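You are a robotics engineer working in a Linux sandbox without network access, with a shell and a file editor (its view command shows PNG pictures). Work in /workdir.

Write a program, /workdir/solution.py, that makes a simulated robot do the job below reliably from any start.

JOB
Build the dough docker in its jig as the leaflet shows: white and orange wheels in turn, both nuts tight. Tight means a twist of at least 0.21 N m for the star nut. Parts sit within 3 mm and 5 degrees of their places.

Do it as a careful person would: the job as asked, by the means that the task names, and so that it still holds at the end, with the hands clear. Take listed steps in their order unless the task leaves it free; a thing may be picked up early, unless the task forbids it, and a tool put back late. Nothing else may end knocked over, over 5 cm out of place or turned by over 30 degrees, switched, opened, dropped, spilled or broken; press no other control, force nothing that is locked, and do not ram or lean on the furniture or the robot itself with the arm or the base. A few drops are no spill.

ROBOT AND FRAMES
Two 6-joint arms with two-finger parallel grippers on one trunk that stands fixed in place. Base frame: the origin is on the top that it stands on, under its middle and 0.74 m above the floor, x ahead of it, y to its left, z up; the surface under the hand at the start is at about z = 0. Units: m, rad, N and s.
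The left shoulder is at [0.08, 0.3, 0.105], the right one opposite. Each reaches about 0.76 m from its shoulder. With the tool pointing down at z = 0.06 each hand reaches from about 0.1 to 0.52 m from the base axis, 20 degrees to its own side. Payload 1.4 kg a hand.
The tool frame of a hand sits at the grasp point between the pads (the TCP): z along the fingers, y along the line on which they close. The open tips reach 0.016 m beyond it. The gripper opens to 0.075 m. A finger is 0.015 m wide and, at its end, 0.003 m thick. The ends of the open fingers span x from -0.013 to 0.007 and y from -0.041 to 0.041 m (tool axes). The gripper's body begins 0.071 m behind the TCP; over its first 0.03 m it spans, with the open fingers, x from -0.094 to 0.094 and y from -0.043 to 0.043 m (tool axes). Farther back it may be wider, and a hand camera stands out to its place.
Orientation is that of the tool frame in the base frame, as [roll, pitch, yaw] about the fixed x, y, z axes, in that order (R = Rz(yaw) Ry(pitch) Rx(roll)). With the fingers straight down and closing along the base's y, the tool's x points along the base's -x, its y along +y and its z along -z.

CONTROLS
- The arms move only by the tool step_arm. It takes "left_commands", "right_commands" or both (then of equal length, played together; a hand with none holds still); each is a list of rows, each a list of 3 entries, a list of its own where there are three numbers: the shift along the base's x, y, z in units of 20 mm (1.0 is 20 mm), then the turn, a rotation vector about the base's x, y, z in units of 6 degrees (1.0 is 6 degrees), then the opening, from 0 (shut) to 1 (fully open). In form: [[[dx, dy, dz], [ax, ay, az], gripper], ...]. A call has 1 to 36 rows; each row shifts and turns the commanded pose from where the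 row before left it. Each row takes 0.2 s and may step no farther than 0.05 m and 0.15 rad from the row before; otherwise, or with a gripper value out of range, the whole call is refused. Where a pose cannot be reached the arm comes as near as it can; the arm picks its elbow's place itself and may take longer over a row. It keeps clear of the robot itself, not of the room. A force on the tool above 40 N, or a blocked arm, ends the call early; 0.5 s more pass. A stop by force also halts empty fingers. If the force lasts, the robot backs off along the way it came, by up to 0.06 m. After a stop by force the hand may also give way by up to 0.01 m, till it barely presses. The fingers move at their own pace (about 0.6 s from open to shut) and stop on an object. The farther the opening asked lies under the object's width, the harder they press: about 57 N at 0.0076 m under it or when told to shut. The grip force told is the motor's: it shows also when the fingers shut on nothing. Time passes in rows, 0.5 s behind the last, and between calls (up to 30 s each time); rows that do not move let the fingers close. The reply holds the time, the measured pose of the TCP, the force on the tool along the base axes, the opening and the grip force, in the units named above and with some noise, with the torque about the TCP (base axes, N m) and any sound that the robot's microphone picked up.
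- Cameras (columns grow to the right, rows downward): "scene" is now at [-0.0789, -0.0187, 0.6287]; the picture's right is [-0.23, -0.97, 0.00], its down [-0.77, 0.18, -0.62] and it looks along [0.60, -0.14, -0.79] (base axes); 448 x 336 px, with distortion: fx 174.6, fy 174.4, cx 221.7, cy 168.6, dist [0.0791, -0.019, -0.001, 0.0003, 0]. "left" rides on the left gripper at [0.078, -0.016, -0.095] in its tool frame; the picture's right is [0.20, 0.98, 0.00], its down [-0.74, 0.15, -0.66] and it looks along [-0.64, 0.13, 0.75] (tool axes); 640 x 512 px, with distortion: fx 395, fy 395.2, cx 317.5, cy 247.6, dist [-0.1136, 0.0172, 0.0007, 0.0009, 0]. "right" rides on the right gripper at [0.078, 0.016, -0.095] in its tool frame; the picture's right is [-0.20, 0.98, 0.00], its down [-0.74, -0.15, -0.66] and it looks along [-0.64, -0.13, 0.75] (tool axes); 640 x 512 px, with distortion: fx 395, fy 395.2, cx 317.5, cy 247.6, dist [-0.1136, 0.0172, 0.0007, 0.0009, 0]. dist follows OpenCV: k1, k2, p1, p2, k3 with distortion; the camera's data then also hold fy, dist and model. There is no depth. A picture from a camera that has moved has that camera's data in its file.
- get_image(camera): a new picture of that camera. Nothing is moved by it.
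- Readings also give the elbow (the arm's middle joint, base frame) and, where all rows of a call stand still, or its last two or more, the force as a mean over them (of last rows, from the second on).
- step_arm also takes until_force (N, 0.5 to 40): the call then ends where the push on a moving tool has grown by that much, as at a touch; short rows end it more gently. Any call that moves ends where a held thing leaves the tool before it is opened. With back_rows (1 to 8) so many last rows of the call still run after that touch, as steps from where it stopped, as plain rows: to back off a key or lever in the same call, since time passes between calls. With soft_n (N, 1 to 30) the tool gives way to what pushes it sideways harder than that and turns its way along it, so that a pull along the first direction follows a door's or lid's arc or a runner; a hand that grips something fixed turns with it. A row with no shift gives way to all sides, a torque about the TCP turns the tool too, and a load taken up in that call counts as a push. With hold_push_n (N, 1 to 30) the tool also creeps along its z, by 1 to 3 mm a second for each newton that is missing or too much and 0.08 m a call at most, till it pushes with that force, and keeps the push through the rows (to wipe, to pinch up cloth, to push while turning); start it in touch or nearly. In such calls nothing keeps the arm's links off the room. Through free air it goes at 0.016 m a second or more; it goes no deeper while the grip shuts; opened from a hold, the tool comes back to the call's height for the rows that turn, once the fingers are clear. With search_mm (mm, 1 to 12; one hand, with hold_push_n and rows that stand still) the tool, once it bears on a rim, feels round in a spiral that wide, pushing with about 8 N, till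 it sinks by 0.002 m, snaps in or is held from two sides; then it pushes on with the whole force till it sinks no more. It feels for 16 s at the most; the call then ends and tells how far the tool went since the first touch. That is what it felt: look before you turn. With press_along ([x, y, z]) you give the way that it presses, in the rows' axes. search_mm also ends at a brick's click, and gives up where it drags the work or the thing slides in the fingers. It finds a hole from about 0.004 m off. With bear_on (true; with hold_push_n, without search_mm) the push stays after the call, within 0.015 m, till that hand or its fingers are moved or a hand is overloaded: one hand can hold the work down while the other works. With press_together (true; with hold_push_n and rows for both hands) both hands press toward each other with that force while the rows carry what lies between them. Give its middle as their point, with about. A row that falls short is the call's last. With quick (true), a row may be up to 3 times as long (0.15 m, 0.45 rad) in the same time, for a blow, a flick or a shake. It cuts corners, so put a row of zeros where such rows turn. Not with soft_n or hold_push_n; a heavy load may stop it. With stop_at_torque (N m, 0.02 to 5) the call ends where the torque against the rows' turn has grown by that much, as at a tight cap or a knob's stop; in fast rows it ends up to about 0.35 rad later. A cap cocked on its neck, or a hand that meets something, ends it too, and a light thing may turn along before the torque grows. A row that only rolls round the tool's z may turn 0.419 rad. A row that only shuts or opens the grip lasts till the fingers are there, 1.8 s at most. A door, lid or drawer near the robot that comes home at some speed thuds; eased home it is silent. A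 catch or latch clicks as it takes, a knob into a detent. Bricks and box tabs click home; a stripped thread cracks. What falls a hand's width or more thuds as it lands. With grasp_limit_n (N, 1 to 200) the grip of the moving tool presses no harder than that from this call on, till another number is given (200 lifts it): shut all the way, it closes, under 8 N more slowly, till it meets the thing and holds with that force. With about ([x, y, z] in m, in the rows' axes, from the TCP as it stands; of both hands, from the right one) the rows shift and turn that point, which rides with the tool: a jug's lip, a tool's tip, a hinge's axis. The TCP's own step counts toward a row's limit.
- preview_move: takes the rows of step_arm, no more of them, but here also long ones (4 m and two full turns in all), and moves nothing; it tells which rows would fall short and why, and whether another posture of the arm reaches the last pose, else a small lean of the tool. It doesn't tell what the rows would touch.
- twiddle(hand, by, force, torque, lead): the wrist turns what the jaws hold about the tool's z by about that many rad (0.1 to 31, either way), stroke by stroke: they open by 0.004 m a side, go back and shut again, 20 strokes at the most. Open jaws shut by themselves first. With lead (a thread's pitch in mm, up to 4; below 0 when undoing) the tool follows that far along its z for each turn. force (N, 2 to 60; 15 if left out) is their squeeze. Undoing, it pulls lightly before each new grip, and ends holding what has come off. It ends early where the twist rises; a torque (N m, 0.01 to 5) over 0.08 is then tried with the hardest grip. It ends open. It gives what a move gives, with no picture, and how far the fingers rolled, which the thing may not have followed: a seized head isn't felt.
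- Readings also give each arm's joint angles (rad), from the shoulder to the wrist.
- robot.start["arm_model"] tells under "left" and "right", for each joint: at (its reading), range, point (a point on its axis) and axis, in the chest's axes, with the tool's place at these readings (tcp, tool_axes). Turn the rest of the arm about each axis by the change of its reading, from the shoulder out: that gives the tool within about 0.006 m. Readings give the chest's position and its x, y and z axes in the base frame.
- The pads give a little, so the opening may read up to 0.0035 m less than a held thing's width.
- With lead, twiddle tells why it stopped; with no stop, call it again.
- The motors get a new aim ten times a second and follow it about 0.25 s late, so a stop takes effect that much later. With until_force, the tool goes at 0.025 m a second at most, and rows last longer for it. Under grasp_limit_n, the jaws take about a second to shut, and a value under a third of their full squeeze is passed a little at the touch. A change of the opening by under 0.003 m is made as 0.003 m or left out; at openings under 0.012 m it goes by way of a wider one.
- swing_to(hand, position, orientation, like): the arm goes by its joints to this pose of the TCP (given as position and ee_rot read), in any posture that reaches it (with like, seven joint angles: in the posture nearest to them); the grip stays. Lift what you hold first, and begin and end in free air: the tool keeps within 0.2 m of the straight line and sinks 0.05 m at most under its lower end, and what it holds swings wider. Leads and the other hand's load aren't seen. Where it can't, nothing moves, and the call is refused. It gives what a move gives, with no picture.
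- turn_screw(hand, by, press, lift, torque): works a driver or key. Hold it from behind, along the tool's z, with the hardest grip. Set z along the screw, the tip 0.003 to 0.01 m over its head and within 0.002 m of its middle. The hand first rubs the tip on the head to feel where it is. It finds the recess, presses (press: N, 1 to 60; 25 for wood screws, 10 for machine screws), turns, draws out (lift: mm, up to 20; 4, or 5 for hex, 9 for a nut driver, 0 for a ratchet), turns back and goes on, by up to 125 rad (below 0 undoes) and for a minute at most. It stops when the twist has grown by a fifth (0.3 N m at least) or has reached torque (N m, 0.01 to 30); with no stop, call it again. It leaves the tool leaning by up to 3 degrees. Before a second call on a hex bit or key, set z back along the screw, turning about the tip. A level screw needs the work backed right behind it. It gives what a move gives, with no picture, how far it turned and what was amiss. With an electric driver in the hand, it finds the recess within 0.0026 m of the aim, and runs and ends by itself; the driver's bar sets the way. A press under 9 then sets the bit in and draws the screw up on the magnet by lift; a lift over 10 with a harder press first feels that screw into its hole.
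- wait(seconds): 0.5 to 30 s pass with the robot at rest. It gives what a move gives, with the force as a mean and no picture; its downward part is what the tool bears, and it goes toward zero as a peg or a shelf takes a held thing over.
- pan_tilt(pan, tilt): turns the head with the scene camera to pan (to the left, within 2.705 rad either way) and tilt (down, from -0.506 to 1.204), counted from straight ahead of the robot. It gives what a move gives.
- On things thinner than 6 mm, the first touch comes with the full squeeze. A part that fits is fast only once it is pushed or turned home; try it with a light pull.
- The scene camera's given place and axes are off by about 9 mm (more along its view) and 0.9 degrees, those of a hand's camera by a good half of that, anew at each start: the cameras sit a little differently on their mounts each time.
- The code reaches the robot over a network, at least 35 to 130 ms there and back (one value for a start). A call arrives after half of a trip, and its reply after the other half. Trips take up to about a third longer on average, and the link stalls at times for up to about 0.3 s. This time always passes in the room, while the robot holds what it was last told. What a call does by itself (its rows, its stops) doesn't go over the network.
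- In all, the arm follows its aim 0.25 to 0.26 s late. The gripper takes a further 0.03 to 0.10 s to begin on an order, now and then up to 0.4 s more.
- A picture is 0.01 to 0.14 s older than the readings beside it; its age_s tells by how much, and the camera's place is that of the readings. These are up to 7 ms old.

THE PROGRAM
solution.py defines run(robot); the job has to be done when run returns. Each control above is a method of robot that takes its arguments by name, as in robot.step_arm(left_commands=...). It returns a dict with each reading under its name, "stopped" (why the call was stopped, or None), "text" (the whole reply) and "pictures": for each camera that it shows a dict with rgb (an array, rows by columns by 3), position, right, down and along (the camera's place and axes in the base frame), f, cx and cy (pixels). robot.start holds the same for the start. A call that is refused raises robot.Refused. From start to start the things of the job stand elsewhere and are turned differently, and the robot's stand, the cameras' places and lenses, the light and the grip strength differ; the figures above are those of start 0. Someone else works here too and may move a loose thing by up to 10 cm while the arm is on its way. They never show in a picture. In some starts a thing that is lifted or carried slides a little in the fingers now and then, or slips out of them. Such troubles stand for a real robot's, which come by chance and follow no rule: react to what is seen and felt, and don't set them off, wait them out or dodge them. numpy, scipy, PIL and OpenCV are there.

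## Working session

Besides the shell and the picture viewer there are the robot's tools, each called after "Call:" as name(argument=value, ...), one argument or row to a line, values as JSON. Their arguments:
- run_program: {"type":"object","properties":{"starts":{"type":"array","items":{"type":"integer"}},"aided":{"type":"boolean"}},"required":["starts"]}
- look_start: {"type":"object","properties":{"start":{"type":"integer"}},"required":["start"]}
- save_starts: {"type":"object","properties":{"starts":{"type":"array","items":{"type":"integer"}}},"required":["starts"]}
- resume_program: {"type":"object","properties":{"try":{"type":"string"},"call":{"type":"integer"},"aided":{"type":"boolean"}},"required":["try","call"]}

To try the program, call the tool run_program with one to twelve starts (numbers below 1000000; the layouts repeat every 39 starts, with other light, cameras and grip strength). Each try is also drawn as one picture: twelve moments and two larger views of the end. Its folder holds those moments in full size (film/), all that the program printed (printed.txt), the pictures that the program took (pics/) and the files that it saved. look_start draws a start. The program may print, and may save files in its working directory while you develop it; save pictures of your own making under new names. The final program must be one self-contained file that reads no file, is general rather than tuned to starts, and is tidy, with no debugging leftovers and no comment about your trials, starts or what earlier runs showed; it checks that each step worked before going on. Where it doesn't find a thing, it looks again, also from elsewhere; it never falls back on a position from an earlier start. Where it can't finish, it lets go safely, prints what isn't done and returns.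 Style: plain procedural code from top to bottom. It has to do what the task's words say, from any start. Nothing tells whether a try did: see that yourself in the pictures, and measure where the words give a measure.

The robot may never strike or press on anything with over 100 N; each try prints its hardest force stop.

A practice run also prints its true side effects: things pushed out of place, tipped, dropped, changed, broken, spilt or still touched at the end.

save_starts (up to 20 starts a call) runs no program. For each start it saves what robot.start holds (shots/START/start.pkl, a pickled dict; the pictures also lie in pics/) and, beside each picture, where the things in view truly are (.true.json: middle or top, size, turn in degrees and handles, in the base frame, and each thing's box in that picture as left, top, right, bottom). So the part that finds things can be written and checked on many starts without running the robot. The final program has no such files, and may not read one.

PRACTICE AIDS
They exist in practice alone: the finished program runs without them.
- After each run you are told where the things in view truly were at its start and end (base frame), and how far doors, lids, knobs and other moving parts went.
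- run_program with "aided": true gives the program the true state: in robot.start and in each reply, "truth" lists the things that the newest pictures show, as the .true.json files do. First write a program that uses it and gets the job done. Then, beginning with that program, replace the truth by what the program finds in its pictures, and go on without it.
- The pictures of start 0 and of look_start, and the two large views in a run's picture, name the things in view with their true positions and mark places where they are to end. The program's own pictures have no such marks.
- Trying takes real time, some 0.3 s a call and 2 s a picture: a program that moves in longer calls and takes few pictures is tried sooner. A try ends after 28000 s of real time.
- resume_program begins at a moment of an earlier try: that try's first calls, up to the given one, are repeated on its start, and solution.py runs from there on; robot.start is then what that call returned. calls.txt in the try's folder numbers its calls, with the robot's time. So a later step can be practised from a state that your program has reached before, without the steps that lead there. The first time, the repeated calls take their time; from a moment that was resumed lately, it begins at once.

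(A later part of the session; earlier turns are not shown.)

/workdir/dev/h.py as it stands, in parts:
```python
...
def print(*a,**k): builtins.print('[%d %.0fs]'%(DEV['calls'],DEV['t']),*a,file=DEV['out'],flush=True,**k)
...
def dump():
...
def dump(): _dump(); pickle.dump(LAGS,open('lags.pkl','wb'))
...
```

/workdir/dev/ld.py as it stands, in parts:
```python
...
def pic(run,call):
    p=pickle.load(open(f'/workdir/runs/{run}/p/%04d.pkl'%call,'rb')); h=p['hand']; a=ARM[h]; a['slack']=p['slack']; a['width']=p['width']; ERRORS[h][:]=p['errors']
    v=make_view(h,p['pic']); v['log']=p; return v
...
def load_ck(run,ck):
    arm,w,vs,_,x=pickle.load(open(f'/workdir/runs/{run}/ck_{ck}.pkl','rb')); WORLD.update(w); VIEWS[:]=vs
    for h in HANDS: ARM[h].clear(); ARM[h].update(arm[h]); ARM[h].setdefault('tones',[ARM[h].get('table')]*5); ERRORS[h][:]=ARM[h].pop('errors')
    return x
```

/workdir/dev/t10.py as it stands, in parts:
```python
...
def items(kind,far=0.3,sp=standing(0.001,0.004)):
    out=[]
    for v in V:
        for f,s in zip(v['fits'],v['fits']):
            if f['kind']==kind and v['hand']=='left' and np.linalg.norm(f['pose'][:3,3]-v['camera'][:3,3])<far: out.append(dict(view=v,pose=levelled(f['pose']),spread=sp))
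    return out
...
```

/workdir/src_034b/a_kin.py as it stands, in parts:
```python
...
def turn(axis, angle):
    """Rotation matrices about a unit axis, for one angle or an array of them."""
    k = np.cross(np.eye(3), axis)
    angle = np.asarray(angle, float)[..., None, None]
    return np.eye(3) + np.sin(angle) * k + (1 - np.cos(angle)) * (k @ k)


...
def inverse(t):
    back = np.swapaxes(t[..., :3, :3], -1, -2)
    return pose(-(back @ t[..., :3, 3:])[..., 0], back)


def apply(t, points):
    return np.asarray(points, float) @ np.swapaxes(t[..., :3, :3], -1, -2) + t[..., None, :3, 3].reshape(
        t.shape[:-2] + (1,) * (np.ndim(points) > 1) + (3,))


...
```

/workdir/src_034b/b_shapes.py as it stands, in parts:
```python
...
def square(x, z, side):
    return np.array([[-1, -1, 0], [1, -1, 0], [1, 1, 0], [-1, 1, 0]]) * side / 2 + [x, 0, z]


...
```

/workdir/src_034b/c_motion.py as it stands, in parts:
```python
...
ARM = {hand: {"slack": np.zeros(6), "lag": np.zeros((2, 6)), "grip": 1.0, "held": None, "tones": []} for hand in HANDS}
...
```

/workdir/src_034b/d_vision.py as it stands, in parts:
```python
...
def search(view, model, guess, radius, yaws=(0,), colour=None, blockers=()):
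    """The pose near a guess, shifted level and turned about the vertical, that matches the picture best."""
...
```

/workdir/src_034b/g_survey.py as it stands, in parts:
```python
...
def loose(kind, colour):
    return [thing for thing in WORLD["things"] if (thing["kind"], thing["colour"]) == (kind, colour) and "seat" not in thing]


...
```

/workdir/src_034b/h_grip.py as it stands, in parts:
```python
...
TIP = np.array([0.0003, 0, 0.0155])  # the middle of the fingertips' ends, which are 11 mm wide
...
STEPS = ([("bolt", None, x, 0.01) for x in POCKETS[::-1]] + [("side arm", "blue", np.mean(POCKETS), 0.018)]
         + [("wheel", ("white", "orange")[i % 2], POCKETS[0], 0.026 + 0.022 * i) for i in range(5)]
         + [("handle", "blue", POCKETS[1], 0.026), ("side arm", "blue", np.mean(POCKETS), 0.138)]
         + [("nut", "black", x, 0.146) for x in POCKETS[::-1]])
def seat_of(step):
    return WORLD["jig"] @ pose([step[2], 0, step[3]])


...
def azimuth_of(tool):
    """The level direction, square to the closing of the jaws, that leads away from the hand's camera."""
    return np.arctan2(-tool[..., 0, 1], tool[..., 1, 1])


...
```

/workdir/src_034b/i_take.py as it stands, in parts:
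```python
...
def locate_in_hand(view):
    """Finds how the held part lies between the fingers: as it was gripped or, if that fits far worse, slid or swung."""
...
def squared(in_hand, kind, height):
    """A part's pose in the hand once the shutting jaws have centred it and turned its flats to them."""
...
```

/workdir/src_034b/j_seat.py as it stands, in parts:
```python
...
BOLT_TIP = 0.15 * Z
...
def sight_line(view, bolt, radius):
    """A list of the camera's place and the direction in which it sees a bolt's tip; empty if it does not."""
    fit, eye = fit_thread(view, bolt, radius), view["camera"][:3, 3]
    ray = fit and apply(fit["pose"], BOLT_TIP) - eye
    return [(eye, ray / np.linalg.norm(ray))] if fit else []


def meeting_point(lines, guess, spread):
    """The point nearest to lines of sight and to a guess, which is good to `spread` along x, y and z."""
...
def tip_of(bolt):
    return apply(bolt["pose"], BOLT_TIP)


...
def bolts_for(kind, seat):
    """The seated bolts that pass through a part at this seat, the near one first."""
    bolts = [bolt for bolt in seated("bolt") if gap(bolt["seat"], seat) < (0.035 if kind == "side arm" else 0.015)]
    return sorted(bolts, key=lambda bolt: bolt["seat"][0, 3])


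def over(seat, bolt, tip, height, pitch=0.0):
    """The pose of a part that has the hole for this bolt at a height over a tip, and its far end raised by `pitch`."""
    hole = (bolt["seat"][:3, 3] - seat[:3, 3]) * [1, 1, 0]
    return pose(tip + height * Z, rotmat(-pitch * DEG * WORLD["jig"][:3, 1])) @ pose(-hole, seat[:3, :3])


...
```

```bash
cd /workdir && sed -n 1,59p src/j_seat.py; cat dev/t98.py; cat dev/mont.py
```

```text
# ---------------------------------------------------------------- putting parts in their places

BOLT_TIP = 0.15 * Z
NUT_CATCHES = 0.0077  # how far over its seat a nut sinks onto the thread


def seat_bolt(robot, hand, seat):
    """Leans the bolt so that a corner of its head dips into the pocket, slides that corner home and rights the bolt."""
    bolt, pocket = ARM[hand]["held"], seat
    corner = square(0, 0, np.sqrt(2))

    def leaning(shift, height, lean, twist=0):
        return carrying(hand, pocket @ pose(shift * corner + height * Z, rotmat(DEG * (lean * np.cross(Z, corner) + twist * Z))))

    def head():
        return difference(pocket, held_pose(hand))[:3]

    margin, room = columns(hand, leaning(0, 0, 9), [[0, 0.016]], 0.008, [bolt])
    corner = corner[strain(margin.min(1), room.min(1)).argmin()]
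    print("corner", apply(bolt["in hand"], corner) - bolt["in hand"][:3, 3], margin.min(1), room.min(1) * 1000)  # DEV
    for start in (-0.0035, -0.005, -0.002, -0.0035, -0.0065):
        slide(robot, hand, leaning(start, 0.016, 8), 0.004, free=True)
        view = look(robot, hand)
        if not locate_in_hand(view):
            return False
        spread = np.diag([0.001] * 3 + [0.004] * 3)
        jig = refine(view, SHAPES["jig"], WORLD["jig"], WORLD["jig"], spread, in_the_way(view, ["jig"]), 5)
        if jig and jig["score"] > 0.6:
            pocket = pose(apply(jig["pose"] @ inverse(WORLD["jig"]), seat[:3, 3]), seat[:3, :3])
        print("pocket", jig and jig["score"], mm(seat, pocket))  # DEV
        point = bolt["in hand"][:3, 3]
        settle(robot, hand, leaning(start, 0.0115, 8), point, (0.7, 0.7, 1), 3)
        print("  over", head() * 1000, corner)  # DEV
        slide(robot, hand, leaning(start, 0.0075, 8), 0.002)
        print("  touch", head() * 1000, feel(hand))  # DEV
        for push, *attitude in ((0.8, 8), (1.4, 8), (1.7, 6), (1.4, 4, 3), (1.4, 4, -3)):
            if head()[2] < 0.005 or head() @ corner > 0.005 or not holding(hand):
                break
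            way = pocket[:3, :3] @ (0.006 * corner - head() * [1, 1, 0])
            press(robot, hand, leaning(0.001, head()[2] - 0.0005, *attitude), point, push * way / np.linalg.norm(way) - 2 * Z)
            print("  pushed", push, head() * 1000, feel(hand))  # DEV
        if not holding(hand):
            return False
        if head()[2] < 0.0075:
            press(robot, hand, leaning(0, 0, 0), point, -2 * Z)
            print("bolt in", mm(pocket, held_pose(hand)), feel(hand))  # DEV
            if head()[2] < 0.003 and np.linalg.norm(head()[:2]) < 0.012:
                return holding(hand)
        lift(robot, hand, 0.014 - head()[2])
    return False


def sight_line(view, bolt, radius):
    """A list of the camera's place and the direction in which it sees a bolt's tip; empty if it does not."""
    fit, eye = fit_thread(view, bolt, radius), view["camera"][:3, 3]
    ray = fit and apply(fit["pose"], BOLT_TIP) - eye
    return [(eye, ray / np.linalg.norm(ray))] if fit else []
exec(open('/workdir/dev/ld.py').read())
run=sys.argv[1]; name=sys.argv[2]
for c in calls_with_pics(run,int(sys.argv[3]),int(sys.argv[4])):
    v=pic(run,c); t=v['tool']; print(c,'tip',apply(t,TIP)*1000,'tilt %.0f'%(np.arcsin(np.linalg.norm(t[:2,2]))/DEG),'w %.1f'%(v['width']*1000),[(np.array(x['centre'])*1000,x['yaw'],x['tilt']) for x in v['log']['truth'] or [] if name in x['name'] and np.linalg.norm(x['centre']-apply(t,TIP))<.15])
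import sys,cv2,numpy as np
# usage: mont.py out cols scale flip files...
out,cols,sc,flip=sys.argv[1],int(sys.argv[2]),float(sys.argv[3]),int(sys.argv[4])
ims=[]
for f in sys.argv[5:]:
    im=cv2.imread(f)
    if flip: im=im[::-1,::-1].copy()
    im=cv2.resize(im,None,fx=sc,fy=sc,interpolation=cv2.INTER_CUBIC if sc>1 else cv2.INTER_AREA)
    cv2.putText(im,'/'.join(f.split('/')[-3::2])[:-4],(3,14),0,0.45,(0,255,255),1); ims.append(im)
H=max(i.shape[0] for i in ims);W=max(i.shape[1] for i in ims)
ims=[cv2.copyMakeBorder(i,0,H-i.shape[0],0,W-i.shape[1],cv2.BORDER_CONSTANT) for i in ims]
while len(ims)%cols: ims.append(np.zeros_like(ims[0]))
cv2.imwrite(out,np.vstack([np.hstack(ims[i:i+cols]) for i in range(0,len(ims),cols)]))
```

```bash
cd /workdir && R=runs/037_start180; python3 dev/mont.py m.jpg 3 0.55 0 $R/v_0624.jpg $R/v_0626.jpg $R/v_0628.jpg $R/v_0643.jpg $R/v_0693.jpg $R/v_0814.jpg; python3 dev/t98.py 037_start180 'long bolt' 603 842 | cut -c1-170 | sed 's/array//g' | awk 'NR%3==1'
```

```text
603 tip [318.92 -53.74 178.48] tilt 49 w 0.0 [(([315.,  30.,  85.]), -90.0, 0), (([370.,  30.,  85.]), -90.0, 0)]
624 tip [305.46  27.38 179.01] tilt 30 w 23.1 [(([315.,  30.,  85.]), -90.0, 0), (([370.,  30.,  85.]), -90.0, 0)]
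632 tip [304.74  27.13 168.73] tilt 39 w 23.1 [(([315.,  30.,  85.]), -90.0, 0), (([370.,  30.,  85.]), -90.0, 0)]
643 tip [308.31  -0.97 180.  ] tilt 30 w 23.1 [(([315.,  30.,  85.]), -90.0, 0), (([370.,  30.,  85.]), -90.0, 0)]
659 tip [304.36  54.44 179.22] tilt 30 w 23.1 [(([315.,  30.,  85.]), -90.0, 0), (([370.,  30.,  85.]), -90.0, 0)]
681 tip [302.08  38.19 160.64] tilt 39 w 23.1 [(([313.,  35.,  85.]), -90.0, 4), (([370.,  30.,  85.]), -90.0, 0)]
691 tip [303.09  -1.13 175.83] tilt 30 w 23.1 [(([315.,  30.,  85.]), -90.0, 0), (([370.,  30.,  85.]), -90.0, 0)]
704 tip [302.98  27.54 158.29] tilt 39 w 23.1 [(([313.,  30.,  85.]), -90.0, 1), (([370.,  30.,  85.]), -90.0, 0)]
713 tip [304.64   1.02 178.74] tilt 30 w 23.1 [(([315.,  30.,  85.]), -90.0, 0), (([370.,  30.,  85.]), -90.0, 0)]
729 tip [304.25  26.47 178.8 ] tilt 30 w 23.1 [(([315.,  30.,  85.]), -90.0, 0), (([370.,  30.,  85.]), -90.0, 0)]
738 tip [305.82  26.56 167.74] tilt 39 w 23.1 [(([315.,  30.,  85.]), -90.0, 0), (([370.,  30.,  85.]), -90.0, 0)]
753 tip [305.14  53.92 177.45] tilt 30 w 23.1 [(([315.,  30.,  85.]), -90.0, 0), (([370.,  30.,  85.]), -90.0, 0)]
764 tip [307.83  32.62 160.  ] tilt 39 w 23.1 [(([315.,  33.,  85.]), -90.0, 2), (([370.,  31.,  85.]), -90.0, 0)]
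774 tip [304.16  -0.28 177.97] tilt 30 w 23.1 [(([315.,  30.,  85.]), -90.0, 0), (([370.,  30.,  85.]), -90.0, 0)]
788 tip [304.55  26.45 179.62] tilt 30 w 23.1 [(([315.,  30.,  85.]), -90.0, 0), (([370.,  30.,  85.]), -90.0, 0)]
796 tip [304.84  25.67 167.  ] tilt 39 w 23.1 [(([315.,  30.,  85.]), -90.0, 0), (([370.,  30.,  85.]), -90.0, 0)]
812 tip [305.42  54.97 178.37] tilt 30 w 23.1 [(([315.,  30.,  85.]), -90.0, 0), (([370.,  30.,  85.]), -90.0, 0)]
823 tip [286.84  35.53 158.23] tilt 39 w 23.1 [(([306.,  34.,  85.]), -90.0, 8), (([371.,  30.,  85.]), -90.0, 1)]
839 tip [256.45 -47.55 188.29] tilt 59 w 36.0 [(([313.,  30.,  85.]), -90.0, 2)]
```

View /workdir/m.jpg

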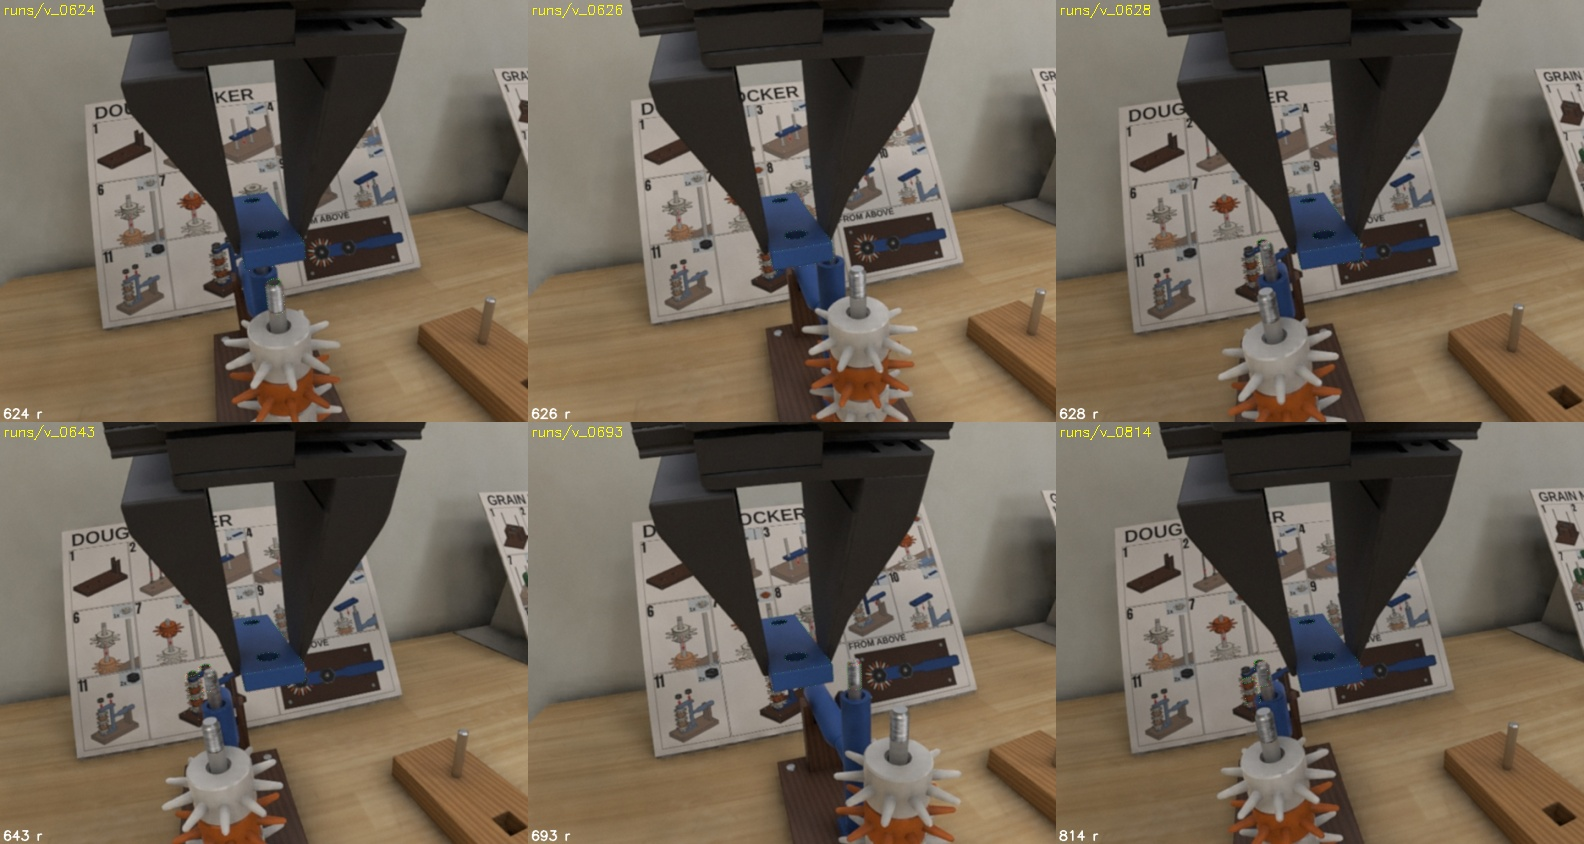

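```bash
cd /workdir && cat > dev/t111.py <<'E'
import glob,re,numpy as np,collections
R=collections.defaultdict(list); rounds=collections.defaultdict(list)
for d in sorted(glob.glob('runs/03[457]_*')):
    kind=None;n=0;arms=0
    for l in open(d+'/log.txt'):
        m=re.search(r'STEP (\w+)( arm)? \w+ (\d)',l)
        if m:
            if kind and n: rounds[kind].append(n)
            kind=m[1]; n=0
            if kind=='handle': arms=1
            if kind=='side': kind+=str(arms)
        m=re.search(r'\] tips \((.*?)\) \[(.*?)\] \[(.*?)\]',l)
        if m:
            v=np.array(m[3].split(),float).reshape(-1,3)
            for i,x in enumerate(v): R[kind,i,min(n,1)].append((np.linalg.norm(x),d[5:],l.split()[0],m[1]))
            n+=1
for k in sorted(R):
    x=np.array([r[0] for r in R[k]]); print(k,len(x),np.percentile(x,[50,80,90,97,100]).round(1),[(r[1][:3]+'_'+r[1][9:],r[2][1:],round(float(r[0]),1)) for r in sorted(R[k])[-3:]])
for k in rounds: print(k,sorted(collections.Counter(rounds[k]).items()))
E
python3 dev/t111.py; grep -n "^def colour_map" -B32 -A14 src/d_vision.py | cut -d- -f2- | cut -c1-150
```

```text
('handle', 0, 0) 36 [0.9 1.5 1.8 2.1 2.1] [('035_163', '409', 1.8), ('034_122', '601', 2.1), ('037_246', '413', 2.1)]
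('handle', 0, 1) 3 [0.  0.7 1.  1.1 1.2] [('034_120', '592', 0.0), ('034_120', '603', 0.0), ('037_251', '415', 1.2)]
('nut', 0, 0) 68 [0.8 1.3 1.4 1.7 2. ] [('035_170', '509', 1.7), ('037_249', '676', 2.0), ('037_246', '711', 2.0)]
('side0', 0, 0) 44 [0.7 1.3 1.6 2.4 3.9] [('034_122', '209', 2.2), ('034_128', '1084', 2.5), ('034_128', '1253', 3.9)]
('side0', 0, 1) 63 [0.9 2.1 3.3 4.3 6. ] [('034_128', '467', 4.2), ('034_128', '391', 4.4), ('037_240', '189', 6.0)]
('side0', 1, 0) 44 [0.9 1.7 2.5 6.8 8.5] [('034_122', '209', 3.4), ('034_128', '1084', 8.2), ('037_235', '236', 8.5)]
('side0', 1, 1) 63 [1.4 3.3 4.4 5.4 5.7] [('034_117', '414', 5.4), ('037_235', '305', 5.4), ('034_117', '285', 5.7)]
('side1', 0, 0) 35 [0.8 1.4 1.7 2.  4.6] [('034_120', '777', 1.9), ('035_187', '632', 2.0), ('037_240', '481', 4.6)]
('side1', 0, 1) 25 [0.5 0.8 1.  2.6 4.2] [('037_251', '523', 1.2), ('037_251', '497', 1.9), ('037_240', '491', 4.2)]
('side1', 1, 0) 35 [1.1 1.9 2.5 3.3 4.3] [('034_141', '624', 3.2), ('034_117', '830', 3.3), ('035_160', '543', 4.3)]
('side1', 1, 1) 25 [ 2.   4.8  5.3 10.2 13.3] [('034_138', '653', 5.4), ('037_180', '643', 9.0), ('037_180', '814', 13.3)]
('wheel', 0, 0) 175 [0.9 1.4 1.7 2.6 5.4] [('037_251', '328', 4.2), ('037_246', '214', 4.3), ('034_125', '533', 5.4)]
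side0 [(1, 27), (2, 8), (3, 2), (4, 1), (6, 1), (7, 2), (9, 1), (10, 1), (15, 1)]
wheel [(1, 175)]
handle [(1, 34), (2, 1), (3, 1)]
side1 [(1, 29), (2, 1), (3, 1), (5, 2), (6, 1), (10, 1)]
nut [(1, 34)]

def refine(view, model, where, expected, spread, blockers=(), reach=3.0, swell=0.0):
    """Fits a shape's edges to the picture. The columns of `spread` are ways in which it may be off the expected pose.

    The whole outline may seem swollen or shrunk by about `swell` pixels.
    """
    prior = np.linalg.inv(spread @ spread.T)
    for reach in np.geomspace(reach, 0.9, 7):
        edges = visible_edges(view, model, where, blockers)
        if len(edges) < 12:
            return None
        pixels, normals = edge_pixels(view, where, edges)
        offsets, clear = nearest_edges(view, pixels, normals, reach)
        moves = [np.tile(axis, (len(edges), 1)) for axis in np.eye(3)] + [np.cross(a, edges[:, :3]) for a in np.eye(3)]
        moved = np.array([to_pixels(view, apply(where, edges[:, :3] + 1e-5 * move)) for move in [0] + moves])
        slopes = ((moved[1:] - moved[0]) * normals).sum(2).T / 1e-5
        trust = clear * np.where(edges[:, 2] < 0.0005, 0.15, 1) / 0.7 ** 2
        misses, swelling = offsets, swell * edges[:, -1]
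        for _ in range(3):
            weights = trust / (1 + (misses / (0.7 * reach)) ** 2) ** 2
            shared = weights * swelling / (1 + weights @ swelling ** 2)
            weighted = weights[:, None] * (slopes - np.outer(swelling, shared @ slopes))
            information, pull = weighted.T @ slopes, weighted.T @ offsets
            step = np.linalg.solve(information + prior, pull + prior @ difference(where, expected))
            misses = offsets - slopes @ step
            misses -= swelling * (shared @ misses)
        where = nudged(where, step)
    return {"pose": where, "information": information, "pull": pull - information @ step, "count": len(edges),
            "debug": (pixels, normals, misses, clear, edges), "slopes": slopes,  # DEV
            "score": np.mean(clear * (np.abs(misses) < 1.0))}


166:def colour_map(view, colour):
    if "colours" not in view:
        tones = tones_of(view) - table_tone(view)
        gaps = [np.min([((tones - np.float32(c)) ** 2) @ np.float32([1, 1, 0.12]) for c in shades], axis=0)
                for shades in COLOURS.values()]
        view["colours"] = np.argmin(gaps, axis=0).astype(np.uint8)
    return (view["colours"] == list(COLOURS).index(colour)).astype(np.float32)


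def silhouette(view, placed):
    """The pixels that shapes at their poses cover."""
    mask = np.zeros((512, 640), np.uint8)
    for model, where in placed:
        for corners in model["solids"]:
            outline = np.clip(to_pixels(view, apply(where, corners)), -5000, 5000)
```

```bash
cd /workdir && cat > dev/t112.py <<'E'
import glob,re,numpy as np,collections,sys
for d in sorted(glob.glob('runs/03[457]_*')):
    kind=None;arms=0;out=''
    for l in open(d+'/log.txt'):
        m=re.search(r'STEP (\w+)( arm)? \w+ (\d) cost \S+ (\w)',l)
        if m:
            if out.count('|')>1 and '128' not in d: print(d[5:8]+'_'+d[14:],out[:int(sys.argv[1])])
            kind=m[1]; out=''
            if kind=='handle': arms=1
            if kind=='side': out=str(arms)+m[4]
        if kind!='side': continue
        m=re.search(r'\] tips \((.*?)\) \[(.*?)\] \[(.*?)\]',l)
        if m: v=np.array(m[3].split(),float).reshape(-1,3); out+=' |'+l.split()[0][1:]
        m=re.search(r'over \[.*?\] \[(.*?)\] true (\S+) (\S+) z (\S+) lean (\d+)',l)
        if m: out+=' %s,%s'%(m[2],m[3])+('L'+m[5] if m[5]!='0' else '')
        m=re.search(r'(pecked|entered) \[(.*?)\]',l)
        if m: out+='>%.0f'%-float(m[2].split()[2])
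        if 'stuck' in l: out+=' S'
E
python3 dev/t112.py 330
```

```text
034_117 0r |247 0.4,-0.2>1 |262 0.5,-0.2>6 -1.2,1.1>3>3 |285 0.4,-1.1>7 4.8,0.1>0 |308 0.5,-0.2>7 3.8,0.2>2 |329 0.4,-0.2>8 -4.2,-0.1>2>3 |351 0.5,-1.2L1>6 -4.2,2.1>-0 |375 1.4,-1.2>8 3.8,-1.8>1 |396 0.4,-0.2>6 4.8,0.1>0 |414 1.4,-0.2>9 -3.2,0.2>3>3
034_122 0l |209 1.4,0.3>5>8 1.8,-0.3>-0 |238 1.4,1.1>5 0.8,-0.3>7
034_125 0l |307 0.4,0.1>8 0.8,-0.1>0 |323 1.4,0.9>7 0.8,0.1>8
034_135 0r |263 -0.6,0.2>8 -0.2,0.1>4>9 S S S S S |290 -0.5,1.0>6 0.8,1.1>6
034_136 0l |242 1.5,0.9>5 1.8,1.0>-0 |262 3.5,0.7L1>6 0.8,1.2>6
034_138 1l |632 0.4,-0.2>7 0.8,-0.9>0 |653 -0.6,-0.0>5 5.8,1.2>1 |672 0.5,-0.0>4>9 6.8,1.0>2 |696 0.5,-0.1>6 -6.2,0.0>1 |716 -0.6,0.1>5 -2.2,1.0>6
034_151 0r |400 -0.5,-0.2>7 -0.2,1.2>2 |422 -1.6,-1.1>2>2 |439 1.5,-0.2>8 1.8,0.1>11 S
035_151 1l |551 -0.6,-0.1>4>7 -0.2,0.3>1 |577 -1.5,-0.2>2>2 |596 -1.5,-0.1>7 -0.2,-0.8>7
035_160 0l |167 -1.5,-0.1>2 |185
035_163 0l |160 1.5,1.0>6 1.8,-0.2>-0 |179 0.5,1.1>4>9 0.8,-0.2>6 S
035_163 1l |452 1.4,1.2>4>8 1.8,-0.1>-1 |472 1.4,1.1>-1 |483 0.4,0.1>7 -4.2,-0.1>1 |503 0.4,1.1>5>8 5.8,-1.1>-1 |526 -0.6,0.1>5 -1.2,-0.1>5
035_170 0l |171 1.4,1.9>6 0.8,1.0>0 |191 1.5,1.0L1>6 0.8,0.2>6 S S S S
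035_180 0r |239 0.5,0.1>6 -0.2,1.9>6 S S S S S |269 0.5,0.3>7 3.8,-0.3>-1 |293 -0.5,1.0>5>8 3.8,-0.1>1 |316 0.4,1.2>6 -3.2,0.9>3>3 |340 -1.5,0.1>6 -2.2,5.0>-2 |366 -0.6,-0.1>7 -5.2,-2.0>1 |388 -0.6,1.0>5 -0.2,-0.4>5 S S
035_187 0r |240 2.5,-1.1>0 |254 2.4,0.0>-0 |270 3.4,-1.3>0 |288 -1.5,-0.2>2 |306 3.5,0.9>-1 |324 0.5,-2.4>7 2.8,-0.8>0 |345 -0.5,-2.1>8 -1.2,0.1>9 S
035_193 0l |188 -0.6,-0.0>2 |202 1.4,-1.0>7 -0.2,0.1>7 S
037_180 1r |628 -1.5,-0.0>2>2 |643 -2.6,1.0>3>2 |661 -0.5,0.1>8 -4.2,10.9>3 |693 -0.6,0.1>7 -4.2,-0.2>2 |713 -0.5,0.1>5 3.8,-0.1>-0 |733 0.5,-0.7>6 -2.2,3.0>3>3 |755 -0.6,0.1>7 0.7,4.7>2 |774 -0.6,1.1>8 -1.2,-2.0>2 |792 -1.6,-0.9>6 7.8,1.8>1 |814 0.4,1.1>6 -21.3,7.8L1>7
037_235 0r |236 4.5,0.0>-0 |244 2.5,0.0>1 |259 -0.5,0.2>5 -5.2,-2.3L3>-7 |287 0.4,1.2>8 -5.2,-0.0>-0 |305 1.5,-0.8>9 -3.2,0.9>1 |326 1.4,0.2>5 -9.2,-0.2>0 |348 -0.5,0.1>5 2.8,2.8>0 |371 0.4,1.1>7 1.8,-1.1>1 |389 0.4,0.2>4>8 5.8,0.9>0 |414 0.5,0.2>9 -10.2,-0.4>2>2
037_240 0l |165 1.4,0.0>5>10 0.8,0.0>0 |189 -5.5,0.2>0 |200 0.4,0.1>7 -3.2,2.0>0 |217 0.4,1.0>8 -1.2,1.0>7
037_240 1l |481 -2.5,0.0>-0 |491 1.4,0.1>5 0.8,0.1>4>7
037_251 1l |466 -0.6,0.1>2>3 |479 -0.6,-0.8>2 |497 3.5,0.2>-1 |509 -2.6,-0.0>2>2 |523 0.4,4.1>-1 |536 0.4,-1.7>4>7 -1.2,-0.2>7
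```

```bash
cd /workdir && cat > dev/t113.py <<'E'
import glob,re,numpy as np,collections,sys
P=[]
for d in sorted(glob.glob('runs/'+sys.argv[1]+'_*')):
    kind=None;arms=0
    for l in open(d+'/log.txt'):
        m=re.search(r'STEP (\w+)( arm)? \w+ (\d) cost \S+ (\w)',l)
        if m:
            kind=m[1]; rnd=-1; hand=m[4]
            if kind=='handle': arms=1
        if kind!='side' or '034_start128' in d: continue
        if '] tips ' in l: rnd+=1; i=-1
        m=re.search(r'over \[(.*?)\] \[(.*?)\] true (\S+) (\S+) z (\S+) lean (\d+)',l)
        if m: i+=1; P.append(dict(run=d,arm=arms,hand=hand,rnd=rnd,i=i,res=np.array(m[1].split(),float),aim=np.array(m[2].split(),float),e=np.array([m[3],m[4]],float),z=float(m[5]),lean=int(m[6]),d=0))
        m=re.search(r'(pecked|entered) \[(.*?)\]',l)
        if m and P: P[-1]['d']=-float(m[2].split()[2])
for i in (0,1):
    print('bolt',i)
    for arm in (0,1):
      for hand in 'lr':
        Q=[p for p in P if p['i']==i and p['rnd']==0 and p['arm']==arm and p['hand']==hand]
        if Q: e=np.array([p['e'] for p in Q]); print(' first round arm',arm,hand,len(Q),'ok',sum(p['d']>=5 for p in Q),'median',np.median(e,0),'mean',e.mean(0).round(2),'sd',e.std(0).round(2),'lean',sum(p['lean']>0 for p in Q))
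    T=collections.defaultdict(lambda:[0,0])
    for p in P:
        if p['i']==i and abs(p['e'][1])<1.5 and abs(p['e'][0])<4: k=round(p['e'][0]-(.45,.8)[i])+(.45,.8)[i]; T[round(k,2)][0]+=p['d']>=5; T[round(k,2)][1]+=1
    print(' by x',sorted(T.items()))
    T=collections.defaultdict(lambda:[0,0])
    for p in P:
        if p['i']==i and abs(p['e'][0]-(.3,-.5)[i])<1.4 and abs(p['e'][1])<4: k=round(p['e'][1]); T[k][0]+=p['d']>=5; T[k][1]+=1
    print(' by y',sorted(T.items()))
E
python3 dev/t113.py '03[4567]'; grep -n '"side arm"\|POCKETS =\|"thread"' src/b_shapes.py; sed -n '/^def settle/,/^def lift/p' src/c_motion.py
```

```text
bolt 0
 first round arm 0 l 35 ok 32 median [0.4 0.1] mean [-9.15 -7.25] sd [54.24 42.68] lean 3
 first round arm 0 r 15 ok 12 median [ 0.5 -0.1] mean [ 3.74 -9.82] sd [11.21 35.52] lean 0
 first round arm 1 l 27 ok 25 median [0.4 0. ] mean [0.18 0.01] sd [0.85 0.71] lean 0
 first round arm 1 r 15 ok 13 median [-0.4 -0.1] mean [-0.15 -0.03] sd [0.93 0.64] lean 0
 by x [(-2.55, [0, 3]), (-1.55, [5, 10]), (-0.55, [38, 42]), (0.45, [61, 62]), (1.45, [27, 28]), (2.45, [0, 3]), (3.45, [1, 4])]
 by y [(-2, [5, 5]), (-1, [19, 21]), (0, [71, 74]), (1, [36, 37]), (2, [1, 1])]
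bolt 1
 first round arm 0 l 33 ok 23 median [0.8 0. ] mean [-8.99 -7.14] sd [54.47 41.91] lean 0
 first round arm 0 r 12 ok 11 median [-0.2  0.1] mean [  3.82 -11.54] sd [12.14 39.58] lean 0
 first round arm 1 l 25 ok 22 median [ 0.8 -0.1] mean [ 0.2  -0.18] sd [0.85 0.62] lean 0
 first round arm 1 r 13 ok 13 median [-0.2  0. ] mean [-0.51 -0.15] sd [0.91 0.86] lean 0
 by x [(-3.2, [0, 3]), (-2.2, [3, 5]), (-1.2, [12, 13]), (-0.2, [25, 27]), (0.8, [41, 45]), (1.8, [3, 10]), (2.8, [0, 2]), (3.8, [0, 4])]
 by y [(-2, [2, 3]), (-1, [12, 13]), (0, [50, 53]), (1, [16, 19]), (2, [2, 2]), (3, [0, 1])]
79:POCKETS = (-0.0585, -0.0035)
89:    "thread": shape(lathe((3.9, 135.2), (3.9, 149), (3, 150), sides=16), holes=[lathe((3, 150), sides=16)], spacing=1.5),
90:    "side arm": shape(box((-40.9, 40.9), (-11.95, 11.95), (0, 8)),
def settle(robot, hand, goal, point=(0, 0, 0.012), tolerance=(0.6, 0.6, 0.8), tries=8):
    """Brings a point of the hand to where it is at the goal pose, to within so many millimetres.

    A sticking joint cannot make a tiny step, so each try moves only the joints that help most,
    and a wrist joint takes a run-up.
    """
    weights = np.r_[1000 / np.array(tolerance), [1 / (0.8 * DEG)] * 3]
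    boosts = np.zeros((2, 6))
    reset_command(robot, hand)
    for attempt in range(tries + 1):
        q = joints(hand)
        tool, places, axes = chain(hand, q)
        here = apply(tool, point)
        miss = weights * np.r_[apply(goal, point) - here, rotvec(goal[:3, :3] @ tool[:3, :3].T)]
        if not 1.5 < miss @ miss < 1000 or attempt == tries:
            return miss @ miss < 6
        slopes = weights[:, None] * np.c_[np.cross(axes, here - places), axes].T
        best = (np.inf, None)
        for choice in range(1, 64):
            used = choice >> np.arange(6) & 1
            step = np.linalg.lstsq(slopes * used, miss, rcond=None)[0] * used
            step[:3] = np.sign(step[:3]) * np.maximum(np.abs(step[:3]), 0.22 * DEG)
            cost = ((miss - slopes @ step) ** 2).sum() + ((slopes * used * 0.1 * DEG) ** 2).sum()
            best = min(best, (cost, step), key=lambda option: option[0])
        step = best[1] * min(1, 3 * DEG / (np.abs(best[1]).max() + 1e-9))
        run_up = np.sign(step) * (np.abs(step) < 0.35 * DEG) * (np.arange(6) > 2) * 0.6 * DEG
        path = [q + step - run_up] * 3 * int(run_up.any()) + [q + step - run_up / 2, q + step]
        if not follow(robot, hand, path, True, np.where(step > 0, *boosts)):
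            return False
        short = (q + step - joints(hand)) * np.sign(step)
        boosts += 0.6 * np.clip(short, -0.3 * DEG, 0.3 * DEG) * [step > 0, step < 0]


def set_grip(robot, hand, width, force=200):
    """Opens the jaws to a width, or shuts them with at most this force."""
    ARM[hand]["grip"] = min(width / 0.075, 1.0)
    rows = {hand + "_commands": [[[0, 0, 0], [0, 0, 0], float(ARM[hand]["grip"])]]}
    take_readings(robot.step_arm(grasp_limit_n=force, **rows))
    return ARM[hand]["width"]
```

```bash
cd /workdir && cat > dev/t114.py <<'E'
# collects sight lines of first rounds of side arms, with the true tip (for aiming) in the program's frame
exec(open('/workdir/dev/ld.py').read())
import re,builtins
say=builtins.print
def print(*a,**k): pass
OUT=[]
for d in sorted(glob.glob('/workdir/runs/03[4567]_*')):
    run=d.split('/')[-1]; L=open(d+'/log.txt').read().split('\n')
    if run=='034_start128': continue
    for n,l in enumerate(L):
        m=re.match(r'\[(\d+) \S+ STEP side arm blue 0 cost \d\S* (\w+)',l)
        if not m: continue
        ck=max(int(x.split()[0][1:]) for x in L[:n] if 'checkpoint' in x); hand=m[2]; body=[]
        for x in L[n+1:]:
            if 'STEP' in x or 'look around' in x or 'DROPPED' in x: break
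            body.append(x)
        tips=[i for i,x in enumerate(body) if '] tips ' in x]
        if not tips: continue
        pics=[int(x.split()[0][1:]) for x in body[:tips[0]] if '] in hand' in x]
        overs=[re.search(r'over \[(.*?)\] \[(.*?)\] true (\S+) (\S+) z (\S+) lean (\d+)',x) for x in body[tips[0]:(tips+[999])[1]] if '] over ' in x]
        overs=[o for o in overs if o]
        if not overs: continue
        upd=np.array(re.search(r'\] \[(.*?)\]$',body[tips[0]].split(') ')[1])[1].split(),float).reshape(2,3)/1000
        x=load_ck(run,ck); seat=seat_of(STEPS[x]); bolts=bolts_for('side arm',seat); known=[tip_of(b) for b in bolts]
        V=[v for v in (pic(run,c) for c in pics) if np.linalg.norm(apply(v['tool'],TIP)-known[0]-[.01,0,.015])<.075 and apply(v['tool'],TIP)[2]>.165]
        if not V: continue
        thing=loose('side arm','blue')[0]; ARM[hand]['held']=thing
        thing['in hand']=thing['as gripped']=squared(inverse(V[0]['tool'])@over(seat,bolts[0],known[0],.015),'side arm',.004)
        lines=[[],[]]
        for v in V:
            ARM[hand]['width']=v['width']; locate_in_hand(v)
            for b,own in zip(bolts,lines): own.append(sight_line(v,b,.008))
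        A=turn(Z,azimuth_of(V[0]['tool']))[:2,:2]
        T=[(known[i]+upd[i]+np.array(o[1].split(),float)/1000)[:2]-A@np.array([o[3],o[4]],float)/1000 for i,o in enumerate(overs[:2])]
        OUT.append(dict(run=run,step=x,hand=hand,known=known,home=[apply(b['seat'],BOLT_TIP) for b in bolts],lines=lines,T=T,upd=upd,A=A,lean=[int(o[6]) for o in overs[:2]]))
        ARM[hand]['held']=None
pickle.dump(OUT,open('/workdir/dev/t114.pkl','wb')); say(len(OUT))
E
time python3 dev/t114.py
cat > dev/t115.py <<'E'
exec(open('/workdir/dev/ld.py').read())
D=[o for o in pickle.load(open('/workdir/dev/t114.pkl','rb')) if all(np.linalg.norm(t-k[:2])<.01 for t,k in zip(o['T'],o['known']))]
flat=lambda own:[l for x in own for l in x]
miss=lambda p,l: np.linalg.norm(np.cross(p-l[0],l[1]))
def joint(L,prior,common,own,sig=.0004):
    C=np.kron(np.ones((2,2)),np.diag(np.square(common)))+np.kron(np.eye(2),np.diag(np.square(own))); N=np.linalg.inv(C); p=np.zeros(6)
    for i,ls in enumerate(L):
        for e,r in ls:
            a=(np.eye(3)-np.outer(r,r))/sig**2; N[3*i:3*i+3,3*i:3*i+3]+=a; p[3*i:3*i+3]+=a@(e-prior[i])
    return np.array(prior)+np.linalg.solve(N,p).reshape(2,3)
def ok(o,i,th=.003): return [l for l in flat(o['lines'][i]) if miss(o['known'][i],l)<th]
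m=np.ones(3)/1000
E={'known':lambda o:o['known'],'home':lambda o:o['home'],
 'as run':lambda o:o['known']+o['upd'],
 'first':lambda o:[meeting_point(ok(o,i)[:1],o['known'][i],m) for i in (0,1)],
 'all':lambda o:[meeting_point(ok(o,i),o['known'][i],m) for i in (0,1)],
 'first home':lambda o:[meeting_point(ok(o,i)[:1],o['home'][i],m) for i in (0,1)],
 'all home':lambda o:[meeting_point(ok(o,i),o['home'][i],m) for i in (0,1)]}
for nm,c,w in (('a',m,.5*m),('b',m,.25*m),('c',1.5*m,[.0005,.0005,.0001]),('d',[.0015,.0015,.0007],[.0005,.0005,.0001])):
    E['joint first home '+nm]=lambda o,c=c,w=w:joint([ok(o,0)[:1],ok(o,1)[:1]],o['home'],c,w)
    E['joint all home '+nm]=lambda o,c=c,w=w:joint([ok(o,0),ok(o,1)],o['home'],c,w)
    E['joint all known '+nm]=lambda o,c=c,w=w:joint([ok(o,0),ok(o,1)],o['known'],c,w)
print(len(D),np.bincount([len(o['lines'][0]) for o in D]))
for k,f in E.items():
    s='%-22s'%k
    for i in (0,1):
        e=np.array([(f(o)[i][:2]-o['T'][i])@o['A'] for o in D if len(o['T'])>i])*1000; s+=' | mean %s sd %s max %s'%(e.mean(0),e.std(0),np.abs(e).max(0).round(1))
    print(s)
for i in (0,1):
    x=np.array([miss(o['known'][i],l) for o in D for l in flat(o['lines'][i])])*1000; print(i,len(x),np.percentile(x,[50,80,90,95,98,100]))
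    x=np.array([miss(o['home'][i],l) for o in D for l in flat(o['lines'][i])])*1000; print(i,len(x),np.percentile(x,[50,80,90,95,98,100]))
E
python3 dev/t115.py
```

```text
74
74 [ 0  0 56 17  1]
known                  | mean [ 0.61 -0.16] sd [1.14 0.71] max [4.2 1.8] | mean [ 0.63 -0.08] sd [1.08 0.82] max [3.3 1.9]
home                   | mean [ 0.22 -0.16] sd [1.09 0.63] max [4.  1.6] | mean [0.1  0.02] sd [0.96 0.63] max [2.9 1.5]
as run                 | mean [0.34 0.09] sd [0.99 0.59] max [4.3 1.7] | mean [0.34 0.06] sd [1.03 0.67] max [2.4 2.4]
first                  | mean [0.38 0.07] sd [0.96 0.59] max [4.3 1.7] | mean [0.41 0.07] sd [0.97 0.67] max [3.3 2.4]
all                    | mean [0.32 0.07] sd [0.95 0.54] max [4.2 1.6] | mean [0.4  0.08] sd [0.97 0.68] max [3.3 2.4]
first home             | mean [0.1  0.06] sd [0.93 0.56] max [4.1 1.6] | mean [-0.06  0.12] sd [0.86 0.66] max [2.4 2.4]
all home               | mean [0.09 0.08] sd [0.93 0.53] max [4.  1.6] | mean [-0.07  0.12] sd [0.85 0.66] max [2.4 2.4]
joint first home a     | mean [0.12 0.06] sd [0.95 0.56] max [4.1 1.6] | mean [-0.07  0.16] sd [0.8  0.61] max [2.4 2. ]
joint all home a       | mean [0.11 0.07] sd [0.95 0.54] max [4.  1.5] | mean [-0.08  0.17] sd [0.83 0.61] max [2.6 2. ]
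joint all known a      | mean [0.32 0.07] sd [0.98 0.54] max [4.2 1.6] | mean [0.29 0.12] sd [0.93 0.61] max [2.6 2. ]
joint first home b     | mean [0.12 0.04] sd [0.97 0.56] max [4.1 1.4] | mean [-0.03  0.18] sd [0.81 0.58] max [2.5 1.6]
joint all home b       | mean [0.13 0.05] sd [0.95 0.54] max [4.  1.5] | mean [-0.03  0.19] sd [0.8  0.58] max [2.6 1.5]
joint all known b      | mean [0.32 0.05] sd [0.99 0.54] max [4.2 1.5] | mean [0.31 0.12] sd [0.94 0.6 ] max [2.5 1.6]
joint first home c     | mean [0.18 0.07] sd [1.03 0.57] max [4.1 1.6] | mean [-0.03  0.17] sd [0.82 0.6 ] max [2.6 1.6]
joint all home c       | mean [0.17 0.06] sd [1.01 0.55] max [4.1 1.6] | mean [-0.07  0.17] sd [0.87 0.6 ] max [2.8 1.7]
joint all known c      | mean [0.33 0.06] sd [1.06 0.55] max [4.2 1.6] | mean [0.25 0.13] sd [0.97 0.6 ] max [2.9 1.7]
joint first home d     | mean [0.02 0.05] sd [0.98 0.56] max [4.2 1.5] | mean [-0.22  0.17] sd [0.86 0.61] max [2.3 2.1]
joint all home d       | mean [0.05 0.07] sd [0.95 0.53] max [3.9 1.6] | mean [-0.2   0.18] sd [0.88 0.61] max [2.7 2.1]
joint all known d      | mean [0.19 0.07] sd [1.   0.54] max [4.2 1.6] | mean [0.1  0.14] sd [0.99 0.6 ] max [3.6 2.1]
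0 147 [0.95 1.49 1.76 2.03 2.39 5.33]
0 147 [0.81 1.34 1.59 1.79 1.98 5.15]
1 78 [1.1  1.9  2.46 3.92 4.9  9.86]
1 78 [0.82 1.59 2.41 3.43 5.4  9.99]
real	0m40.496s
user	0m38.742s
sys	0m0.271s
```

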